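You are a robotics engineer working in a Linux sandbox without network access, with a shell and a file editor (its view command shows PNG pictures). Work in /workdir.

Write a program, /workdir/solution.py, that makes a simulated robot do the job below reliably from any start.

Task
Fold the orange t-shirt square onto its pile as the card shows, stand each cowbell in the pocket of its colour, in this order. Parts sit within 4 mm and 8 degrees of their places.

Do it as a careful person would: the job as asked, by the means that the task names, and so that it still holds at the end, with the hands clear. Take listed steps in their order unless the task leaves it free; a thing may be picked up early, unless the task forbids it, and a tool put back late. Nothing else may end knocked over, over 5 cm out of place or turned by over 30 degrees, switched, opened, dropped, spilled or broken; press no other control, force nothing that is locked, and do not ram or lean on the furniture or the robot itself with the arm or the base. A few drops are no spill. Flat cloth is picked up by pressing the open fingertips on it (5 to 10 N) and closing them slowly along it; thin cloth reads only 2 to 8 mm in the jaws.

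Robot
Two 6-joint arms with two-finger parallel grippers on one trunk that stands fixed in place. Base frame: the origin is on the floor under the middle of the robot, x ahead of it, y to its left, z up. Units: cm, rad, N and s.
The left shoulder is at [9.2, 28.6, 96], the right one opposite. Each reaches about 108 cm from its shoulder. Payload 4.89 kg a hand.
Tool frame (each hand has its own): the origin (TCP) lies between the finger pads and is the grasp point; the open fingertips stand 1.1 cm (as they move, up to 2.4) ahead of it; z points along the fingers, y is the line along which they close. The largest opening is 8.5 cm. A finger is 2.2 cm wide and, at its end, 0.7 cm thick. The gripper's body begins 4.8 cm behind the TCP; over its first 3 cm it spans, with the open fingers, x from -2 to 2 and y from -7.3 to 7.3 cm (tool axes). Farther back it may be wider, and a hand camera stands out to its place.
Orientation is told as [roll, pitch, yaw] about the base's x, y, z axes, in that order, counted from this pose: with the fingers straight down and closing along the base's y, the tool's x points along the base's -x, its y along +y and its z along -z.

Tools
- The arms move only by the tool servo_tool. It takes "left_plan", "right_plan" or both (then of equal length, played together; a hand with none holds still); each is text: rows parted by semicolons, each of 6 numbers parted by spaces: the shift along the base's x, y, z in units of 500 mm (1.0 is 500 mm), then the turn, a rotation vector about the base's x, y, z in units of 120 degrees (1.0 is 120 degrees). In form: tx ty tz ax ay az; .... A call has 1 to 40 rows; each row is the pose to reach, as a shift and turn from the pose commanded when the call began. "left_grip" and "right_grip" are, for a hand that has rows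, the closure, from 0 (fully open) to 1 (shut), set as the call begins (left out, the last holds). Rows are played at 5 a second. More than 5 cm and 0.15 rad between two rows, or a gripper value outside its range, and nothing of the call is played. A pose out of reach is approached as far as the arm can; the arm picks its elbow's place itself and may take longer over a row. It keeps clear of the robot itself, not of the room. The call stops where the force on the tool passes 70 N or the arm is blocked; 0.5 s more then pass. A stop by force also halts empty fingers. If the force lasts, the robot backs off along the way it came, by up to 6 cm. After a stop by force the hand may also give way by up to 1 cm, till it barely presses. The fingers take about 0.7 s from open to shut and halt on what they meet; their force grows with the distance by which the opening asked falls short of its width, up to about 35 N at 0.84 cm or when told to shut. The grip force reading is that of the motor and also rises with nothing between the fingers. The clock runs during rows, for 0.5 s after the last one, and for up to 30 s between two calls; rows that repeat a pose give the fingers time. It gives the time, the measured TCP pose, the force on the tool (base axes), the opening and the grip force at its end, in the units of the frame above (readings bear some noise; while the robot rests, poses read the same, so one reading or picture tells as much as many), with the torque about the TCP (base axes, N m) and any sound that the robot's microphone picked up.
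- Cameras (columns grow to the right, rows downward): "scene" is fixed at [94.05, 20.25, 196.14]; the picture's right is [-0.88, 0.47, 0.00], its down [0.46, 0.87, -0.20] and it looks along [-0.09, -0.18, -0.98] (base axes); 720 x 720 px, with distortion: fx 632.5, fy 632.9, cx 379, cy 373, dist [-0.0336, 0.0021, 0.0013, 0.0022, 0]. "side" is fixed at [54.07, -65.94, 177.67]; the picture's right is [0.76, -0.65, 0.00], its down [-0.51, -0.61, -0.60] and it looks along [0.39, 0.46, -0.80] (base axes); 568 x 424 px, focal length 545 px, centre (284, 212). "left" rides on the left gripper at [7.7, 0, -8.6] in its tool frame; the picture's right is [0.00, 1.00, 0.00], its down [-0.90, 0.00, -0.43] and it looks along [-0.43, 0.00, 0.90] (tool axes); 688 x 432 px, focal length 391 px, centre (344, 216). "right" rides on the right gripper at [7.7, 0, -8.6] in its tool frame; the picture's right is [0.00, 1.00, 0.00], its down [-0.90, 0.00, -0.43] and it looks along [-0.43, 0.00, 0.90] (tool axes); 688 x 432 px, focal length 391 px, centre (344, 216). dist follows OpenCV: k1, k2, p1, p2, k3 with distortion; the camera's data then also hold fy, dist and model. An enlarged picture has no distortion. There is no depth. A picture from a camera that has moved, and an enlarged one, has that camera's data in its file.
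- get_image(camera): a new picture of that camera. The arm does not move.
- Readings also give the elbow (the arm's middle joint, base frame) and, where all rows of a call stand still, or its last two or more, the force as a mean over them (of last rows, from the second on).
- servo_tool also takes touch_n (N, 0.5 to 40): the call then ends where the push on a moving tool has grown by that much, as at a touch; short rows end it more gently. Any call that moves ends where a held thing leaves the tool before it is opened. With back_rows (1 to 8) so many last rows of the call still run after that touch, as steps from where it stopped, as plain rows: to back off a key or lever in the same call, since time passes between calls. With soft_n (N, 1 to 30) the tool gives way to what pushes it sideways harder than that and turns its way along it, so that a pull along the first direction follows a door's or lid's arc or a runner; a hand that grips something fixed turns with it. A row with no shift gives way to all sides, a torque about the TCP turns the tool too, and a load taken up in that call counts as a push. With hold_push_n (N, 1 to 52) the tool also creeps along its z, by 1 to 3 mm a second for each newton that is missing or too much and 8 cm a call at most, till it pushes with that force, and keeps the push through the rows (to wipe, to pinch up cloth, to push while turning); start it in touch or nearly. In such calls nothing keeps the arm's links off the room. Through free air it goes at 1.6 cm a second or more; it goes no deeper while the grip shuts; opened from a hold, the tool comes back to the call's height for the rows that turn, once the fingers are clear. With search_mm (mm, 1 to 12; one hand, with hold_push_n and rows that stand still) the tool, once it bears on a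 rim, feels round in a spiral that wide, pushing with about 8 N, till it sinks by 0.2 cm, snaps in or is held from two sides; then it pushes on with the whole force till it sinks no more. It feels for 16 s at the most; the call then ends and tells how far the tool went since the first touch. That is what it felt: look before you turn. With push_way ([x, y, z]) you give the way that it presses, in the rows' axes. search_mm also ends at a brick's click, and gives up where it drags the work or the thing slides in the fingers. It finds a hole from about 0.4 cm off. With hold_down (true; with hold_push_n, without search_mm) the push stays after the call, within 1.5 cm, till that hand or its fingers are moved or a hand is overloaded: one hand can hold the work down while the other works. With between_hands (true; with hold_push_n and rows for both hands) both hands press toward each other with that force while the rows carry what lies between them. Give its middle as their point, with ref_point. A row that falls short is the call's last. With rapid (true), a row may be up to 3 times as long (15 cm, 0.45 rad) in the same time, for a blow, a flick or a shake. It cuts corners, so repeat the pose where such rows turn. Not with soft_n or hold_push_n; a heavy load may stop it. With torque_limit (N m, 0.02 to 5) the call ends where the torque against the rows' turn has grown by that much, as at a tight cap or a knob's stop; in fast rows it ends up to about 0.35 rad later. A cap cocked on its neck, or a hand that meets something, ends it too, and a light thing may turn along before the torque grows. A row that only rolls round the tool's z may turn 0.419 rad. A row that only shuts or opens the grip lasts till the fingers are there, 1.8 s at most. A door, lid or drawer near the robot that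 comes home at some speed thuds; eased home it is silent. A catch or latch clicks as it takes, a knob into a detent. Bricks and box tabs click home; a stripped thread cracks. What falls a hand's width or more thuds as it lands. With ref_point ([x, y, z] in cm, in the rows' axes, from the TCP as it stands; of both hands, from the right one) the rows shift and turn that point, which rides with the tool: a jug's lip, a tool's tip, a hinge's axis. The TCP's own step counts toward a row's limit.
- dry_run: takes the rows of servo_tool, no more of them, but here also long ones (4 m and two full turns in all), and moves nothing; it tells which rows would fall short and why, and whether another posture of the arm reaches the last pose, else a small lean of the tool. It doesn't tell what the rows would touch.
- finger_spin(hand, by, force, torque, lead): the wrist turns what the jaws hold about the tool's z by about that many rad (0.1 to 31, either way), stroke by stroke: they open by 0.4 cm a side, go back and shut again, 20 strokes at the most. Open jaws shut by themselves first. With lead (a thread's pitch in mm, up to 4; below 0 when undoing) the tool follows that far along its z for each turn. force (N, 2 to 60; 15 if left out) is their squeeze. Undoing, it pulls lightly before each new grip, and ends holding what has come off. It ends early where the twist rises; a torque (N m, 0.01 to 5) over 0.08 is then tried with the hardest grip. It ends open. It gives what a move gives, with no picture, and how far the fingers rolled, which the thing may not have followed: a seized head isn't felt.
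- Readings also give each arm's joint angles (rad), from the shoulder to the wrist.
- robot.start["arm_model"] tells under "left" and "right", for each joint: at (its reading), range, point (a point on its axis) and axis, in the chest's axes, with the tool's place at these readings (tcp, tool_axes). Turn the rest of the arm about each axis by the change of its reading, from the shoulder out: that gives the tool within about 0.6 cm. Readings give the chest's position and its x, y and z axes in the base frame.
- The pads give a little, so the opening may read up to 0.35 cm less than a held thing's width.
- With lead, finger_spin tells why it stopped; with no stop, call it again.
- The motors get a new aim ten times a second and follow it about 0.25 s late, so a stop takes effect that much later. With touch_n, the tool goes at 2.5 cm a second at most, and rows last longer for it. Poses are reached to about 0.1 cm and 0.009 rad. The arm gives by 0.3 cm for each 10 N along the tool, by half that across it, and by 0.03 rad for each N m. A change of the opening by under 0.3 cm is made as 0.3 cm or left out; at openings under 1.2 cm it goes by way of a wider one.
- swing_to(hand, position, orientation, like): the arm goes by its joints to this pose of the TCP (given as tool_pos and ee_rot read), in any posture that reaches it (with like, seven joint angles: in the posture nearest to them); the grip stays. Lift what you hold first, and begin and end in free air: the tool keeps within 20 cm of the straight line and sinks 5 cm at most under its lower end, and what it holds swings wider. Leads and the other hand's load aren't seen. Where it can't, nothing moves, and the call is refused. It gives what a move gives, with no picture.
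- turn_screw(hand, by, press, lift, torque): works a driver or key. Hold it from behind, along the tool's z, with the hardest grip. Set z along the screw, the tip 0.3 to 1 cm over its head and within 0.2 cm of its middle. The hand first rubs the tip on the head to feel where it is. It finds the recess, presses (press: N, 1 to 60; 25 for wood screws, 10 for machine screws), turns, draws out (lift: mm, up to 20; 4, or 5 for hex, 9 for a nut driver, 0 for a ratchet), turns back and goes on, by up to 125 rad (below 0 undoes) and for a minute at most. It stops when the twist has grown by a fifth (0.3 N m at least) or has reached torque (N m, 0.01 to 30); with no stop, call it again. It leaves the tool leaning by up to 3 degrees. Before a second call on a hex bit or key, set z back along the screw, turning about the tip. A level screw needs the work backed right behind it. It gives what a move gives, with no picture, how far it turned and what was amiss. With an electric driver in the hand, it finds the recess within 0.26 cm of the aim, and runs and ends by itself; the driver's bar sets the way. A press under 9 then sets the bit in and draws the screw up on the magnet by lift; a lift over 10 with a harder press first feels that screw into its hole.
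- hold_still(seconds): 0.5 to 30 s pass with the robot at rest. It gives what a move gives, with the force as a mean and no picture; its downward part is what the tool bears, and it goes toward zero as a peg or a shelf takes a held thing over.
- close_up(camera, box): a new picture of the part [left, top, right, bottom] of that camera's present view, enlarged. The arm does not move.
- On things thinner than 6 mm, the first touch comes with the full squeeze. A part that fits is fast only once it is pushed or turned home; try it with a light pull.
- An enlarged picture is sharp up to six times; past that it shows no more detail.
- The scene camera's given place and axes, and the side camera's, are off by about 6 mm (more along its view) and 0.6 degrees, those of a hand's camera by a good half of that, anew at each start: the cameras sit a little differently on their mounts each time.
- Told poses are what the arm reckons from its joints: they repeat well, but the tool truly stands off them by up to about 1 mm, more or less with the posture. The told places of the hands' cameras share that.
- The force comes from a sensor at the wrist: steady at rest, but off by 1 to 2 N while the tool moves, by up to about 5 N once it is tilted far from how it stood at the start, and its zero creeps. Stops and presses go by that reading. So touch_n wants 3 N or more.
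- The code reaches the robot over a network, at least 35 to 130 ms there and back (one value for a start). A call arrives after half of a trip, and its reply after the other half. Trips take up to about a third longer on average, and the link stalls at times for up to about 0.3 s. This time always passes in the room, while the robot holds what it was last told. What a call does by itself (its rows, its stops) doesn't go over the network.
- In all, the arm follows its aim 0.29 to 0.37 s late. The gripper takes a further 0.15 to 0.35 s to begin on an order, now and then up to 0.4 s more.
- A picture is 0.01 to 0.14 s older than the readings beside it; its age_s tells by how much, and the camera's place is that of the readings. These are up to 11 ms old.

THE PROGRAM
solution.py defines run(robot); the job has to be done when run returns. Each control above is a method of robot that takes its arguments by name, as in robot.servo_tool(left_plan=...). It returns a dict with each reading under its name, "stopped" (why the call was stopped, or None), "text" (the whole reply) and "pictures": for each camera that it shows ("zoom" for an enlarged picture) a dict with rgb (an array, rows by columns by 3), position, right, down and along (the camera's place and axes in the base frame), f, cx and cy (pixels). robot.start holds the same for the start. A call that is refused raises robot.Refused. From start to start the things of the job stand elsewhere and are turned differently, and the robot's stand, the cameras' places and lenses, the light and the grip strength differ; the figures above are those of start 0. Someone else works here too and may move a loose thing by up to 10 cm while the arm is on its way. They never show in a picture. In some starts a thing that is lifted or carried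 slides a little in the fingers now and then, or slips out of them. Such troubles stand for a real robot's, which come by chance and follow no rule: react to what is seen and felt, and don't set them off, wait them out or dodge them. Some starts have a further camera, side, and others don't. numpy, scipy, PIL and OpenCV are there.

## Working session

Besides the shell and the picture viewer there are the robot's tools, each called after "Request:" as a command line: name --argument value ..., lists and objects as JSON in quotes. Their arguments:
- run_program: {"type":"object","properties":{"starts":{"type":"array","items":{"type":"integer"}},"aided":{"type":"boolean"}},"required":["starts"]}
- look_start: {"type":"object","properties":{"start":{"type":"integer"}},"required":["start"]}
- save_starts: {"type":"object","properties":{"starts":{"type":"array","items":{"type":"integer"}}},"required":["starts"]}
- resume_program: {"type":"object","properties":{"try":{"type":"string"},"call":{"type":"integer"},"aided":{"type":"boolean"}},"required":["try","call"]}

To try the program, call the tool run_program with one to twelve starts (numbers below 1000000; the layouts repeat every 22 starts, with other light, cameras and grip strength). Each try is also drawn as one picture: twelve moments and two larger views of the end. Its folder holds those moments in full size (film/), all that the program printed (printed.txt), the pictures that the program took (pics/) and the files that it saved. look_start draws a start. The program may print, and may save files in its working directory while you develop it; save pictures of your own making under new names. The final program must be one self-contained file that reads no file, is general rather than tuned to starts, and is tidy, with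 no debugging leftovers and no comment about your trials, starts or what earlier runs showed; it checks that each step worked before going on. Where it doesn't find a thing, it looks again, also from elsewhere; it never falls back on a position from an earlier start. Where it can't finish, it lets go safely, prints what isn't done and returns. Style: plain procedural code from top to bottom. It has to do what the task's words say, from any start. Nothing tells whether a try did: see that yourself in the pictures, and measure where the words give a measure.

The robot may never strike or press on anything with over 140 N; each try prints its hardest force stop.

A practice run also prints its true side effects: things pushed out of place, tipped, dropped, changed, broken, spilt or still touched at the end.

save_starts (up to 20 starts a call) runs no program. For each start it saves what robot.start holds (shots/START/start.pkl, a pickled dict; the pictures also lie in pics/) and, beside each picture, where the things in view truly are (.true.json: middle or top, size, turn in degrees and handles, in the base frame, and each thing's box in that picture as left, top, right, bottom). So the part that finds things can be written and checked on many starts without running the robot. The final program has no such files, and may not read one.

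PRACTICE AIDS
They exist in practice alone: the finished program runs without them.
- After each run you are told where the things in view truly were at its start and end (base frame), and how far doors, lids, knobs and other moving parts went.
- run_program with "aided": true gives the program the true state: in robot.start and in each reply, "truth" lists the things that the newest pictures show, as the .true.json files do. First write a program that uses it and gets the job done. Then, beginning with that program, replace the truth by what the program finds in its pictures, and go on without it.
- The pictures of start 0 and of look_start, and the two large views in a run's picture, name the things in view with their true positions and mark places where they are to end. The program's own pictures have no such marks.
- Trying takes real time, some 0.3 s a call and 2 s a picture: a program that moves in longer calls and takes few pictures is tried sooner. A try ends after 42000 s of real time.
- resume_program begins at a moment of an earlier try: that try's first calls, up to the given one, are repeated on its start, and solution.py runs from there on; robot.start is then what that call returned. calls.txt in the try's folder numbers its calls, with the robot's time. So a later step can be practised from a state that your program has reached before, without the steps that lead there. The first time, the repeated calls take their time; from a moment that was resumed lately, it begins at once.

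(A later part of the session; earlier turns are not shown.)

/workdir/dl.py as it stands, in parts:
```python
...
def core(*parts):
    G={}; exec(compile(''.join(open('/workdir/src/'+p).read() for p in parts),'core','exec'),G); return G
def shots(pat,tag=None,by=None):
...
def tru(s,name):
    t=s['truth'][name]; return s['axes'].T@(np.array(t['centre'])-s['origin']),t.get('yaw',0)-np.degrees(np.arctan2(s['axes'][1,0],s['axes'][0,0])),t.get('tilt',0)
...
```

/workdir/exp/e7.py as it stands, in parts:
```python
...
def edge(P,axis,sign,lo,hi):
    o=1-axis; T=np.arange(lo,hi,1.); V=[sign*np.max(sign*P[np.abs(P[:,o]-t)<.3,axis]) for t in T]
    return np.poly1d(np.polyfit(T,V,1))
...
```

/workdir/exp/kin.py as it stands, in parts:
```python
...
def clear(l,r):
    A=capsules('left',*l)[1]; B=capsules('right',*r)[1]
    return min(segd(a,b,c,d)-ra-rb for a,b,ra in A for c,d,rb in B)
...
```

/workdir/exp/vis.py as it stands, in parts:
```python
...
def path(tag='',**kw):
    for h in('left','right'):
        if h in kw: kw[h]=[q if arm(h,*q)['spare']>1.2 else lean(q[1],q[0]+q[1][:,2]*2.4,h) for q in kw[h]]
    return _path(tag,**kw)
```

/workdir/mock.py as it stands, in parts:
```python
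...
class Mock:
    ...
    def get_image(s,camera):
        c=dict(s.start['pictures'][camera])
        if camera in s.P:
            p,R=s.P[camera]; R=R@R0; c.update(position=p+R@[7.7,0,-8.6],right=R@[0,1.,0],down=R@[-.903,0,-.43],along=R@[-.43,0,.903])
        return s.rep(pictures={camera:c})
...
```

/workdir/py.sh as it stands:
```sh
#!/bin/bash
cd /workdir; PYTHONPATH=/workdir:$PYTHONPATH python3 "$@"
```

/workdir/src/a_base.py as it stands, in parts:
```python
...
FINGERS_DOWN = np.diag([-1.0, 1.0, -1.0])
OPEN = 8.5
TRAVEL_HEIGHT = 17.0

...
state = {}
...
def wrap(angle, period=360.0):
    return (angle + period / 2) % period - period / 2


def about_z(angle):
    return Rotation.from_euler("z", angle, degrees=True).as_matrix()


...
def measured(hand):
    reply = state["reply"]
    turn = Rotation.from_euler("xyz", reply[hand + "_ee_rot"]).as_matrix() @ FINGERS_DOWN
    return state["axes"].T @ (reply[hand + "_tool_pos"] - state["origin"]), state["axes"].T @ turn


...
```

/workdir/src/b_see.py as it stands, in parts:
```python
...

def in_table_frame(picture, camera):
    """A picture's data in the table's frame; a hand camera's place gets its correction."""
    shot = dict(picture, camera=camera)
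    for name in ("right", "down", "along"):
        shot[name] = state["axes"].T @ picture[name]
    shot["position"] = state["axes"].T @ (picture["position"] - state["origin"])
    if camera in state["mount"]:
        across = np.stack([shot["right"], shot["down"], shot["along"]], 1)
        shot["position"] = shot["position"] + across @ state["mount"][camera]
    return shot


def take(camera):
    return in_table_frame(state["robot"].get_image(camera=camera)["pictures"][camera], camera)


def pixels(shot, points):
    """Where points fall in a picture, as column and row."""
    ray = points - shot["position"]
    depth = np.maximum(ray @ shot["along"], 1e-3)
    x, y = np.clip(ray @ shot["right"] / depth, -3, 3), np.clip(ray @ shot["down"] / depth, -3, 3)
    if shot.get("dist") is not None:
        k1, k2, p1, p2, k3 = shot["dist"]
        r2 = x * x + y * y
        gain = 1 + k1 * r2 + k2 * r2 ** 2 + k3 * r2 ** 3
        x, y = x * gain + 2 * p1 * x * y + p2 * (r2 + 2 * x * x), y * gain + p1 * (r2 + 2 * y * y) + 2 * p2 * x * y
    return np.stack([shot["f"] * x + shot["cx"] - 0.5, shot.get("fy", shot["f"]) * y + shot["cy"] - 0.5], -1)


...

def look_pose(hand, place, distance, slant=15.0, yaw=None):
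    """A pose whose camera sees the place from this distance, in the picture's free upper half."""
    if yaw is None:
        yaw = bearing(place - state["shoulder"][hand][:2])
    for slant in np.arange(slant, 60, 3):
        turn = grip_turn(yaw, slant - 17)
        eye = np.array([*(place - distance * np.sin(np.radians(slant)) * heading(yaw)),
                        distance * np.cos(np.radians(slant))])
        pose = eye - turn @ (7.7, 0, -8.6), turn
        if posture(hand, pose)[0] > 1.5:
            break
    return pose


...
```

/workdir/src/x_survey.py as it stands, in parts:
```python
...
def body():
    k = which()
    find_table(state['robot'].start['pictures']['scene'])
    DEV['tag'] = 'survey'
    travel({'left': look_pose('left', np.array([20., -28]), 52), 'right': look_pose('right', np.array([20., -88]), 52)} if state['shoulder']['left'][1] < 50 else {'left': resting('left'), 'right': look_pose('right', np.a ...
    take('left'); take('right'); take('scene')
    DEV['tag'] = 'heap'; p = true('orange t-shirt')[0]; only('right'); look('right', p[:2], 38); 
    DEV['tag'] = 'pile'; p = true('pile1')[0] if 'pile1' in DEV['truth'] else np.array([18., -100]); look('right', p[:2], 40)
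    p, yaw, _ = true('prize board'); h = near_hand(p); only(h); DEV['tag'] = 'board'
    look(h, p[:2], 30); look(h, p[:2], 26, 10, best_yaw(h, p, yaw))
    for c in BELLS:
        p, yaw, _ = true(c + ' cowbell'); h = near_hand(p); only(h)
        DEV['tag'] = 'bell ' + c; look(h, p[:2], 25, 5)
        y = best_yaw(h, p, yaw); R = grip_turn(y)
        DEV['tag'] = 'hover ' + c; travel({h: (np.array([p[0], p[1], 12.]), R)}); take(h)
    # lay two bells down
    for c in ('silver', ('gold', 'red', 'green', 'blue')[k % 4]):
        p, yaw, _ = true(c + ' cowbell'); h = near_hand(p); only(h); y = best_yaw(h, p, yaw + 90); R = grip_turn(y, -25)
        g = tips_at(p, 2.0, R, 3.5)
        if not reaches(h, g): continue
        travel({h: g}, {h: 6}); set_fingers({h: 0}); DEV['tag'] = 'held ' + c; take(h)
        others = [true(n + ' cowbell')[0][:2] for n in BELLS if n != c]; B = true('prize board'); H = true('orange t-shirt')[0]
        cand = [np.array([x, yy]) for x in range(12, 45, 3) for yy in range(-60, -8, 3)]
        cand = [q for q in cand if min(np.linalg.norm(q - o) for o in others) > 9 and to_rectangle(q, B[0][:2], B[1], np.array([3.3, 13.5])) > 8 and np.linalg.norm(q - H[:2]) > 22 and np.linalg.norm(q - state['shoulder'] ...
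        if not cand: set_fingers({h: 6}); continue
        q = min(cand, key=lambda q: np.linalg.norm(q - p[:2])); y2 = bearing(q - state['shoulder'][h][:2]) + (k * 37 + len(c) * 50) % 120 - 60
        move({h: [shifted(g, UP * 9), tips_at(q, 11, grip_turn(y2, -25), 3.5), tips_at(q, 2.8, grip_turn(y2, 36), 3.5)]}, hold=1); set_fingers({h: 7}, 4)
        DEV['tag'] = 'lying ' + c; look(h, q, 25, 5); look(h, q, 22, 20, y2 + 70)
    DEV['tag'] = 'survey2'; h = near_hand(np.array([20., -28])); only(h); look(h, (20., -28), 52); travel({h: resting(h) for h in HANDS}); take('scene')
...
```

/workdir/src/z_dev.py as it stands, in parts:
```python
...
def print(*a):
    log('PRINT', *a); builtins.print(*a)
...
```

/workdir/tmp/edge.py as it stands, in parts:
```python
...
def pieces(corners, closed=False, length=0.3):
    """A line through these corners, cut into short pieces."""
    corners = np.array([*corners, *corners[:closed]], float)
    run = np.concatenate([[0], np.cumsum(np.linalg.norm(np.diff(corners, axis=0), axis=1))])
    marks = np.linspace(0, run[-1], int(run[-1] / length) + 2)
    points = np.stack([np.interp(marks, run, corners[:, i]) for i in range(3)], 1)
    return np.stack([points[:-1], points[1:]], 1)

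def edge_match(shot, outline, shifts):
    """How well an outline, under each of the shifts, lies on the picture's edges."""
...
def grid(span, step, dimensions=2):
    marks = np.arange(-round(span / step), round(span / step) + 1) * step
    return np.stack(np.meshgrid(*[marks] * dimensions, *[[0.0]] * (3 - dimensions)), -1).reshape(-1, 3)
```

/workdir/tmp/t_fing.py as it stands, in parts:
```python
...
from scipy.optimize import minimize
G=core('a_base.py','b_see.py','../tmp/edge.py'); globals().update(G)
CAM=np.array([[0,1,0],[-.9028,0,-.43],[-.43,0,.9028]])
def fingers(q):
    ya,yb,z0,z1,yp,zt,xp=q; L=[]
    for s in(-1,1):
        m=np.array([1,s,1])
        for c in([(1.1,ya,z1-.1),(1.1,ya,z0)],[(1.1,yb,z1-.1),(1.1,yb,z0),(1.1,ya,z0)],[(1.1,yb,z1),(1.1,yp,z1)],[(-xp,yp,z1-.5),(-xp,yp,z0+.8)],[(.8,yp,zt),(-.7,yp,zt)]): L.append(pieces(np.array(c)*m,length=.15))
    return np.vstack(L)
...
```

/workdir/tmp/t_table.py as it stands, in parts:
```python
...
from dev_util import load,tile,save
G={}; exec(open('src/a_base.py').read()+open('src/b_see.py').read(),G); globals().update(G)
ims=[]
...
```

```bash
cd /workdir; python3 - <<'E'
s=open('src/b_see.py').read()
old=s[s.index('def in_table_frame'):s.index('def pixels')]
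new='''def in_table_frame(picture, camera):
    """A picture's data in the table's frame. A hand's camera is placed by what it saw of its fingers."""
    shot = dict(picture, camera=camera, position=state["axes"].T @ (picture["position"] - state["origin"]))
    for name in ("right", "down", "along"):
        shot[name] = state["axes"].T @ picture[name]
    if camera in state["mount"]:
        position, turn = measured(camera)
        shot["position"] = position + turn @ state["mount"][camera]
    return shot


def take(camera):
    reply = state["reply"] = state["robot"].get_image(camera=camera)
    return in_table_frame(reply["pictures"][camera], camera)


'''
s=s.replace(old,new)
e=open('tmp/edge.py').read().replace('\n\ndef ','\n\n\ndef ')
s=s.replace('def look_pose(',e+'''

def best_fit(shot, outline_at, place, yaws, span, step):
    """The score, place and yaw at which an outline fits best, searched first widely and then finely."""
    best = (-1.0, place, 0.0)
    for _ in range(3):
        shifts = grid(span, step)
        for yaw in yaws:
            scores = edge_match(shot, outline_at(place, yaw), shifts)
            if scores.max() > best[0]:
                best = scores.max(), place + shifts[np.argmax(scores), :2], yaw
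        score, place, yaw = best
        span, step, yaws = step, step / 2.5, yaw + (yaws[1] - yaws[0]) * np.array([-0.8, -0.4, 0, 0.4, 0.8])
        best = (-1.0, place, yaw)
    return score, place, yaw


def note_mount(hand, picture):
    """Finds where a hand's camera really sits, from the edges of the open fingers in its picture."""
    turn = state["axes"] @ measured(hand)[1]
    shot = dict(picture, position=CAMERA_MOUNT, **{name: turn.T @ picture[name] for name in ("right", "down", "along")})
    lines = ([(1.1, 4.44, 1.0), (1.1, 4.44, -2.65)], [(1.1, 4.96, 1.0), (1.1, 4.96, -2.65), (1.1, 4.44, -2.65)],
             [(1.1, 4.96, 1.1), (1.1, 4.26, 1.1)], [(-1.0, 4.26, 0.6), (-1.0, 4.26, -1.85)],
             [(0.8, 4.26, 1.02), (-0.7, 4.26, 1.02)])
    outline = np.vstack([pieces(np.multiply(line, (1, side, 1))) for line in lines for side in (-1, 1)])
    shift = np.zeros(3)
    for span, step in ((1.2, 0.1), (0.14, 0.02)):
        shifts = shift + grid(span, step, 3)
        scores = edge_match(shot, outline, shifts)
        shift = shifts[np.argmax(scores)]
    if scores.max() > 0.5:
        state["mount"][hand] = CAMERA_MOUNT - shift


def look_pose(''')
s=s.replace('turn @ (7.7, 0, -8.6)','turn @ CAMERA_MOUNT')
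open('src/b_see.py','w').write(s)
a=open('src/a_base.py').read()
a=a.replace('OPEN = 8.5\n','CAMERA_MOUNT = np.array([7.7, 0.0, -8.6])\nOPEN = 8.5\n')
open('src/a_base.py','w').write(a)
E
cat >> dl.py <<'E'
def setup(G,s,cal={}):
    """put the core's state to that of a saved shot; returns the shot, calibrated"""
    st=G['state']; st.clear(); h=s['shot']['camera']
    st.update(origin=s['origin'],axes=s['axes'],reply=s['reply'],tint=dict(s['tint']),mount=dict(s['mount']))
    G['set_frame'](s['origin'][:2],G['bearing'](s['axes'][:,0]))
    pic=dict(s['shot']); pic['position']=s['axes']@pic['position']+s['origin']
    for n in('right','down','along'): pic[n]=s['axes']@pic[n]
    if h!='scene' and h not in s['mount']:
        k=(s['dir'],h)
        if k not in cal:
            sv=[x for x in shots(os.path.basename(s['dir'])) if x['shot']['camera']==h]; sv=sv[1] if s['start']%22==16 and h=='left' and len(sv)>1 else sv[0]
            p2=dict(sv['shot'])
            for n in('right','down','along'): p2[n]=sv['axes']@p2[n]
            st['reply']=sv['reply']; G['note_mount'](h,p2); G['note_tint'](sv['shot'],(30,-60),(28,58)); cal[k]=(st['mount'][h],st['tint'][h]); st['reply']=s['reply']
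        st['mount'][h],st['tint'][h]=cal[k]
    return G['in_table_frame'](pic,h)
E
cat > tmp/t_model.py <<'E'
from dl import *
from scipy.optimize import minimize
G=core('a_base.py','b_see.py'); globals().update(G)
def box(hx,hy,z,y=0): return pieces([(hx,y+hy,z),(-hx,y+hy,z),(-hx,y-hy,z),(hx,y-hy,z)],True,.5)
def board(q,place,yaw):
    pitch,ox,oy,ix,iy,zr,bx,by,zb=q
    o=np.vstack([box(bx,by,zb)]+[box(a,b,zr,k*pitch) for k in range(-2,3) for a,b in((ox,oy),(ix,iy))])
    return o@about_z(yaw).T+(*place,0)
S=[(s,setup(G,s)) for s in shots('012_*','board')]
q=np.array([5.45,2.38,1.75,2.07,1.45,2.4,3.3,13.5,1.8])
for it in range(2):
    C=[]
    for s,sh in S:
        p,yaw,_=tru(s,'prize board'); C.append(best_fit(sh,lambda pl,y:board(q,pl,y),p[:2],yaw+np.arange(-2,3)*1.,.6,.12))
    r=minimize(lambda q:-np.mean([edge_match(sh,board(q,c[1],c[2]),np.zeros((1,3)))[0] for (s,sh),c in zip(S,C)])+10*(q[5]-2.4)**2,q,method='Powell',options=dict(xtol=.003,maxiter=2)); q=r.x; print(np.round(q,3),r.fun)
for (s,sh),c in zip(S,C):
    p,yaw,_=tru(s,'prize board'); e=c[1]-p[:2]; u=sh['along'][:2]-sh['down'][:2]*-1; r_=sh['right'][:2]; print(s['start'],sh['camera'],round(c[0],2),'err right %.2f fwd %.2f'%(e@r_,e@[r_[1],-r_[0]]),round(c[2]-yaw,1))
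E
./py.sh tmp/t_model.py
```

```text
[ 5.394  2.404  1.791  1.997  1.422  2.399  3.316 13.483  1.769] -0.7174301021734614
[ 5.39   2.405  1.791  1.995  1.422  2.4    3.321 13.485  1.768] -0.7214071549678727
1100 left 0.73 err right -0.00 fwd -0.10 -0.2
1100 left 0.75 err right 0.02 fwd -0.10 -0.2
1103 left 0.6 err right -0.09 fwd 0.12 -0.6
1103 left 0.74 err right -0.09 fwd -0.02 -0.4
1104 left 0.73 err right 0.02 fwd -0.10 0.2
1104 left 0.75 err right 0.02 fwd -0.09 0.0
1108 left 0.71 err right 0.13 fwd 0.04 -0.4
1108 left 0.73 err right 0.14 fwd 0.04 -0.4
1110 left 0.65 err right 0.17 fwd -0.13 0.2
1110 left 0.72 err right 0.16 fwd -0.06 0.2
1111 left 0.68 err right -0.09 fwd 0.04 -0.4
1111 left 0.74 err right -0.06 fwd 0.03 -0.4
1113 left 0.73 err right 0.06 fwd 0.07 -0.2
1113 left 0.75 err right 0.05 fwd 0.03 -0.2
1114 left 0.74 err right 0.03 fwd 0.02 -0.2
1114 left 0.76 err right 0.05 fwd 0.02 -0.2
1116 right 0.72 err right -0.04 fwd -0.06 0.2
1116 right 0.76 err right -0.01 fwd -0.12 0.2
1118 left 0.71 err right 0.13 fwd 0.03 -0.2
1118 left 0.72 err right 0.09 fwd -0.04 -0.2
1119 left 0.73 err right 0.15 fwd -0.09 0.0
1119 left 0.74 err right 0.12 fwd -0.08 -0.2
1121 left 0.71 err right -0.24 fwd -0.10 0.0
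1121 left 0.72 err right -0.18 fwd -0.11 0.0
```

```bash
cd /workdir; cat > tmp/t_bell.py <<'E'
from dl import *
from scipy.optimize import minimize
import time
G=core('a_base.py','b_see.py'); globals().update(G)
A=np.radians(np.arange(0,360,15))
def ring(a,b,z,e): return np.stack([a*np.sign(np.cos(A))*np.abs(np.cos(A))**e,b*np.sign(np.sin(A))*np.abs(np.sin(A))**e,np.full(len(A),z)],1)
def outline(q,sh,place,yaw,rest):
    a0,b0,a1,b1,z1,a2,b2,z2,e,lx,lz,lr=q
    R=about_z(yaw)@{'standing':np.eye(3),'flat':Rotation.from_euler('zy',[90,94],degrees=True).as_matrix(),'edge':Rotation.from_euler('y',96,degrees=True).as_matrix()}[rest]
    body=np.vstack([ring(a0,b0,0,e),ring(a1,b1,z1,e),ring(a2,b2,z2,e)]); put=lambda P:(P-(0,0,2.95))@R.T
    B=put(body); off=np.array([*place,-B[:,2].min()]); B=B+off
    hull=cv2.convexHull(pixels(sh,B).astype(np.float32),returnPoints=False)[:,0]
    out=[pieces(B[hull],True)]
    if rest=='standing': out.append(pieces(B[-len(A):],True))
    L=pieces(put(np.array([(-lx,0,z2+.1),(-lx,0,lz-.25),(-lx+.25,0,lz),(lx-.25,0,lz),(lx,0,lz-.25),(lx,0,z2+.1)]))+off)
    n=np.cross(L[:,1]-L[:,0],L[:,0]-sh['position']); n=(n/np.linalg.norm(n,axis=1,keepdims=True)*lr)[:,None]
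    return np.vstack(out+[L+n,L-n])
S=[]
for s in shots('012_*'):
    t=s['tag'].split()
    if t[0] in('bell','hover','lying'):
        p,yaw,tilt=tru(s,t[1]+' cowbell'); S.append((s,setup(G,s),p,yaw,'standing' if p[2]>2 else 'flat'))
q=np.array([1.85,1.25,1.42,.95,3.95,1.2,.78,4.35,.55,.8,5.75,.15])
def fit(s,sh,p,yaw,rest,wide=False):
    ys=yaw+np.arange(-1,2)*5. if rest=='standing' and not wide else np.arange(0,180 if rest=='standing' else 360,10.)
    return best_fit(sh,lambda pl,y:outline(q,sh,pl,y,rest),p[:2]+(.6 if wide else 0),ys,1.2 if wide else .5,.15)
for it in range(2):
    T=S[it::3]; C=[fit(*x) for x in T]
    r=minimize(lambda q:-np.mean([edge_match(x[1],outline(q,x[1],c[1],c[2],x[4]),np.zeros((1,3)))[0] for x,c in zip(T,C)]),q,method='Powell',options=dict(xtol=.02,maxiter=1)); q=r.x; print(np.round(q,2).tolist(),r.fun)
E=[]
for x in S:
    s,sh,p,yaw,rest=x; t=time.time(); F={k:fit(s,sh,p,yaw,k,True) for k in('standing','flat','edge')}; c=F[rest]; e=c[1]-p[:2]; r_=sh['right'][:2]
    row=(e@r_,e@[r_[1],-r_[0]],wrap(c[2]-yaw,180),c[0],max(v[0] for k,v in F.items() if k!=rest)); E.append((s['tag'],rest,row))
    if np.hypot(*e)>.3 or row[3]<row[4]+.08 or (rest=='standing' and abs(row[2])>5): print(s['start'],s['tag'],rest,np.round(row,2),round(time.time()-t,2))
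for tag in('bell','hover','lying'):
    for col in('silver','gold','red','green','blue'):
        R=np.array([r for t,_,r in E if t==tag+' '+col]); print(tag,col,len(R),np.round(R.mean(0),2),np.round(R.std(0),2),round(R[:,3].min(),2))
E
./py.sh tmp/t_bell.py
```

```text
/workdir/tmp/t_bell.py:6: RuntimeWarning: divide by zero encountered in power
  def ring(a,b,z,e): return np.stack([a*np.sign(np.cos(A))*np.abs(np.cos(A))**e,b*np.sign(np.sin(A))*np.abs(np.sin(A))**e,np.full(len(A),z)],1)
/workdir/tmp/t_bell.py:6: RuntimeWarning: invalid value encountered in multiply
  def ring(a,b,z,e): return np.stack([a*np.sign(np.cos(A))*np.abs(np.cos(A))**e,b*np.sign(np.sin(A))*np.abs(np.sin(A))**e,np.full(len(A),z)],1)
Traceback (most recent call last):
  File "/workdir/tmp/t_bell.py", line 29, in <module>
    r=minimize(lambda q:-np.mean([edge_match(x[1],outline(q,x[1],c[1],c[2],x[4]),np.zeros((1,3)))[0] for x,c in zip(T,C)]),q,method='Powell',options=dict(xtol=.02,maxiter=1)); q=r.x; print(np.round(q,2).tolist(),r.fun)
  File "/workdir/tmp/t_bell.py", line 29, in <lambda>
    r=minimize(lambda q:-np.mean([edge_match(x[1],outline(q,x[1],c[1],c[2],x[4]),np.zeros((1,3)))[0] for x,c in zip(T,C)]),q,method='Powell',options=dict(xtol=.02,maxiter=1)); q=r.x; print(np.round(q,2).tolist(),r.fun)
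                                                  ~~~~~~~^^^^^^^^^^^^^^^^^^^^^^^
  File "/workdir/tmp/t_bell.py", line 13, in outline
    out=[pieces(B[hull],True)]
         ~~~~~~^^^^^^^^^^^^^^
  File "core", line 310, in pieces
ValueError: cannot convert float NaN to integer
```

```bash
cd /workdir; ls; ls src exp tmp runs; wc -l src/* exp/*; cat src/a_base.py
```

```text
aud.sh
dev_util.py
dl.py
exp
lg.py
mock.py
mont.py
pics
py.sh
runs
shots
solution.py
src
start0
tmp
exp:
common.py
e1.py
e2.py
e3.py
e4.py
e5.py
e6.py
e7.py
kin.py
lib0.py
sig.py
vis.py

runs:
003_start0
004_start27
004_start29
004_start5
004_start6
004_start7
005_start116
005_start138
005_start28
005_start50
005_start6
005_start72
005_start94
006_start115
006_start137
006_start159
006_start27
006_start49
006_start5
006_start71
006_start93
007_start269
007_start291
007_start313
007_start335
007_start357
007_start379
007_start401
007_start423
007_start445
007_start467
007_start489
007_start511
008_start533
008_start555
008_start577
008_start599
008_start621
008_start643
008_start665
008_start687
008_start709
008_start731
008_start753
008_start775
009_start5
010_start27
011_start1017
011_start1039
011_start797
011_start819
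011_start841
011_start863
011_start885
011_start907
011_start929
011_start951
011_start973
011_start995
012_start1100
012_start1103
012_start1104
012_start1108
012_start1110
012_start1111
012_start1113
012_start1114
012_start1116
012_start1118
012_start1119
012_start1121

src:
a_base.py
b_see.py
x_survey.py
z_dev.py

tmp:
a.jpg
col.py
edge.py
geo.py
l.txt
lay.py
log.txt
m0.jpg
m1.jpg
m2.jpg
m3.jpg
mock_start0
mock_start1
mock_start10
mock_start11
mock_start115
mock_start12
mock_start13
mock_start137
mock_start14
mock_start15
mock_start159
mock_start16
mock_start17
mock_start18
mock_start181
mock_start19
mock_start2
mock_start20
mock_start21
mock_start225
mock_start27
mock_start3
mock_start4
mock_start49
mock_start5
mock_start6
mock_start7
mock_start71
mock_start8
mock_start9
mock_start93
o.jpg
p.py
s01_t.jpg
s02_t.jpg
s03_t.jpg
s04_t.jpg
s05_t.jpg
t_bell.py
t_fing.py
t_model.py
t_table.py
  215 src/a_base.py
  216 src/b_see.py
   41 src/x_survey.py
   63 src/z_dev.py
   36 exp/common.py
   20 exp/e1.py
   67 exp/e2.py
   51 exp/e3.py
   58 exp/e4.py
  133 exp/e5.py
  161 exp/e6.py
  183 exp/e7.py
   33 exp/kin.py
  111 exp/lib0.py
    5 exp/sig.py
   37 exp/vis.py
 1430 total
"""Folds the orange t-shirt onto its pile, then stands each cowbell in its pocket.

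All places are in the table's frame, in cm: the origin is the front left corner of
the top, x runs away from the robot, y to the left (so the table lies at y < 0) and
z up. Angles are in degrees. A pose is a pair of TCP position and rotation matrix.
"""
import cv2
import numpy as np
from scipy.spatial.transform import Rotation

HANDS = ("left", "right")
SIDE = {"left": 1.0, "right": -1.0}
UP = np.array([0.0, 0.0, 1.0])
FINGERS_DOWN = np.diag([-1.0, 1.0, -1.0])
CAMERA_MOUNT = np.array([7.7, 0.0, -8.6])
OPEN = 8.5
TRAVEL_HEIGHT = 17.0

TABLE_TOP = 74.0
TABLE_DEPTH, TABLE_WIDTH, TABLE_RIM = 70.0, 120.0, 1.8

# Colours as (log red/green, log blue/green), counted from those of the table top.
CHROMA = {"table": (0.0, 0.0), "cloth": (0.82, -0.70), "wood": (0.52, -0.58), "gold": (0.45, -1.25),
          "red": (1.40, -0.27), "green": (-0.55, -0.70), "blue": (-0.38, 0.48)}

# What the program knows: the robot, its last reply, the table's frame, the commanded
# poses, each camera's corrections and the places of the things.
state = {}


class Trouble(Exception):
    """A step has failed in a way that the program cannot mend."""


# ---------------------------------------------------------------- geometry

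def heading(angle):
    return np.array([np.cos(np.radians(angle)), np.sin(np.radians(angle))])


def bearing(vector):
    return np.degrees(np.arctan2(vector[1], vector[0]))


def wrap(angle, period=360.0):
    return (angle + period / 2) % period - period / 2


def about_z(angle):
    return Rotation.from_euler("z", angle, degrees=True).as_matrix()


def leaning(angle, toward):
    """The rotation that swings fingers pointing down by this angle toward a bearing."""
    axis = np.array([*heading(toward - 90), 0.0])
    return Rotation.from_rotvec(axis * np.radians(angle)).as_matrix()


def grip_turn(yaw, lean=0.0):
    """Fingers closing across the bearing yaw and leaning toward it, so both tips stay level."""
    return leaning(lean, yaw) @ about_z(yaw) @ FINGERS_DOWN


def tips_ahead(width):
    """How far the fingertips stand ahead of the TCP at this opening."""
    return np.sqrt(32.5 - (width / 2 - 0.6) ** 2) - 3.27


def tips_at(place, height, turn, width=0.0):
    """The pose that has the fingertips at this place and height."""
    return np.array([place[0], place[1], height]) - turn[:, 2] * tips_ahead(width), turn


def tips_of(pose, width=0.0):
    return pose[0] + pose[1][:, 2] * tips_ahead(width)


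def shifted(pose, shift):
    return pose[0] + shift, pose[1]


def to_segment(points, start, end):
    """Distance of each point from a line segment."""
    along = end - start
    share = np.clip((points - start) @ along / max(along @ along, 1e-9), 0, 1)
    return np.linalg.norm(points - start - share[..., None] * along, axis=-1)


def to_rectangle(points, middle, yaw, half):
    """Distance of each point from a rectangle; negative inside."""
    local = np.abs((points - middle) @ np.stack([heading(yaw), heading(yaw + 90)], 1)) - half
    return np.linalg.norm(np.maximum(local, 0), axis=-1) + np.minimum(local.max(-1), 0)


# ---------------------------------------------------------------- the arms

def posture(hand, pose):
    """The reach to spare (cm), the wrist's roll and the arm's bearing at a pose."""
    position, turn = pose
    wrist = position - 24.2 * turn[:, 2] - state["shoulder"][hand]
    arm = bearing(wrist) + SIDE[hand] * np.degrees(np.arcsin(min(1, 13.4 / np.hypot(*wrist[:2]))))
    link = np.cross(turn[:, 2], [*heading(arm + 90), 0])
    link /= np.linalg.norm(link)
    joint = wrist - 10 * link
    spare = 81.65 - np.hypot(joint[:2] @ heading(arm), joint[2])
    return spare, bearing([-turn[:, 0] @ link, -turn[:, 1] @ link]), arm


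def reaches(hand, pose, margin=1.0):
    spare, roll, _ = posture(hand, pose)
    return spare > margin and abs(roll) < 168


def within_reach(hand, pose):
    """The pose, leaned outward about the fingertips as far as the arm's length demands."""
    tips = tips_of(pose)
    outward = bearing(tips - state["shoulder"][hand])
    for lean in range(0, 60, 2):
        leaned = tips_at(tips, tips[2], leaning(lean, outward) @ pose[1])
        if posture(hand, leaned)[0] > 0.8:
            break
    return leaned


def unrolled(hand, pose):
    """A pose as position, lean vector and a yaw that is continuous over the wrist's range."""
    fingers = pose[1][:, 2]
    lean, toward = np.degrees(np.arccos(np.clip(-fingers[2], -1, 1))), bearing(fingers)
    yaw = bearing((leaning(lean, toward).T @ pose[1] @ FINGERS_DOWN)[:, 0])
    _, roll, arm = posture(hand, pose)
    return np.array([*pose[0], *(lean * heading(toward)), arm + roll + wrap(yaw - arm - roll)])


def rolled(numbers):
    lean = numbers[3:5]
    return numbers[:3], leaning(np.linalg.norm(lean), bearing(lean)) @ about_z(numbers[5]) @ FINGERS_DOWN


def measured(hand):
    reply = state["reply"]
    turn = Rotation.from_euler("xyz", reply[hand + "_ee_rot"]).as_matrix() @ FINGERS_DOWN
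    return state["axes"].T @ (reply[hand + "_tool_pos"] - state["origin"]), state["axes"].T @ turn


def opening(hand):
    return state["reply"][hand + "_gripper_width"]


def push_up(hand):
    return state["reply"][hand + "_contact_force"][2]


def play(rows, widths=None, **options):
    """Plays poses row by row, for one hand or both. Tells whether they ran to their end."""
    for hand, width in (widths or {}).items():
        options[hand + "_grip"] = float(np.clip(1 - width / OPEN, 0, 1))
    for first in range(0, len(next(iter(rows.values()))), 40):
        for hand, poses in rows.items():
            position, turn = state["aim"][hand]
            options[hand + "_plan"] = "; ".join(
                " ".join("%.5f" % value for value in (
                    *state["axes"] @ (p - position) / 50,
                    *state["axes"] @ Rotation.from_matrix(r @ turn.T).as_rotvec() / np.radians(120)))
                for p, r in poses[first:first + 40])
            state["aim"][hand] = poses[first:first + 40][-1]
        reply = state["reply"] = state["robot"].servo_tool(**options)
        astray = any(np.linalg.norm(measured(hand)[0] - state["aim"][hand][0]) > 1.5 for hand in rows)
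        if reply["stopped"] or astray or "hold_push_n" in options:
            state["aim"].update({hand: measured(hand) for hand in rows})
            if reply["stopped"] or (astray and "hold_push_n" not in options):
                return False
    return True


def move(ways, widths=None, step=4.5, hold=0, **options):
    """Takes one hand or both through lists of poses; the hands pass their n-th poses together."""
    rows = {hand: [] for hand in ways}
    here = {hand: unrolled(hand, state["aim"][hand]) for hand in ways}
    for index in range(max(len(way) for way in ways.values())):
        there = {hand: unrolled(hand, within_reach(hand, way[min(index, len(way) - 1)]))
                 for hand, way in ways.items()}
        gaps = [there[hand] - here[hand] for hand in ways]
        count = int(np.ceil(max(0.5, *(np.linalg.norm(gap[:3]) / step for gap in gaps),
                                *((np.linalg.norm(gap[3:5]) + abs(gap[5])) / 8.3 for gap in gaps))))
        for hand, gap in zip(ways, gaps):
            rows[hand] += [rolled(here[hand] + gap * (k + 1) / count) for k in range(count)]
        here = there
    return play({hand: poses + poses[-1:] * hold for hand, poses in rows.items()}, widths, **options)


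def set_fingers(widths, rows=2):
    return play({hand: [state["aim"][hand]] * rows for hand in widths}, widths)


def raised(pose):
    return shifted(pose, UP * max(0.0, TRAVEL_HEIGHT - tips_of(pose)[2]))


def travel(goals, widths=None, hold=1):
    """Takes empty hands to poses: up, across above all things, and down."""
    low = {hand: [raised(state["aim"][hand])] for hand in goals if tips_of(state["aim"][hand])[2] < 9}
    if low and widths:
        move(low)
    for _ in range(2):
        if move({hand: [raised(state["aim"][hand]), raised(goal), goal] for hand, goal in goals.items()},
                widths, hold=hold):
            return
    raise Trouble("an arm cannot get to where it is needed")


def resting(hand):
    """A pose in front of the hand's own shoulder, clear of the other arm."""
    forward = bearing(state["axes"][0])
    return tips_at(state["shoulder"][hand][:2] + 44 * heading(forward + 12 * SIDE[hand]), 27, grip_turn(forward))
```

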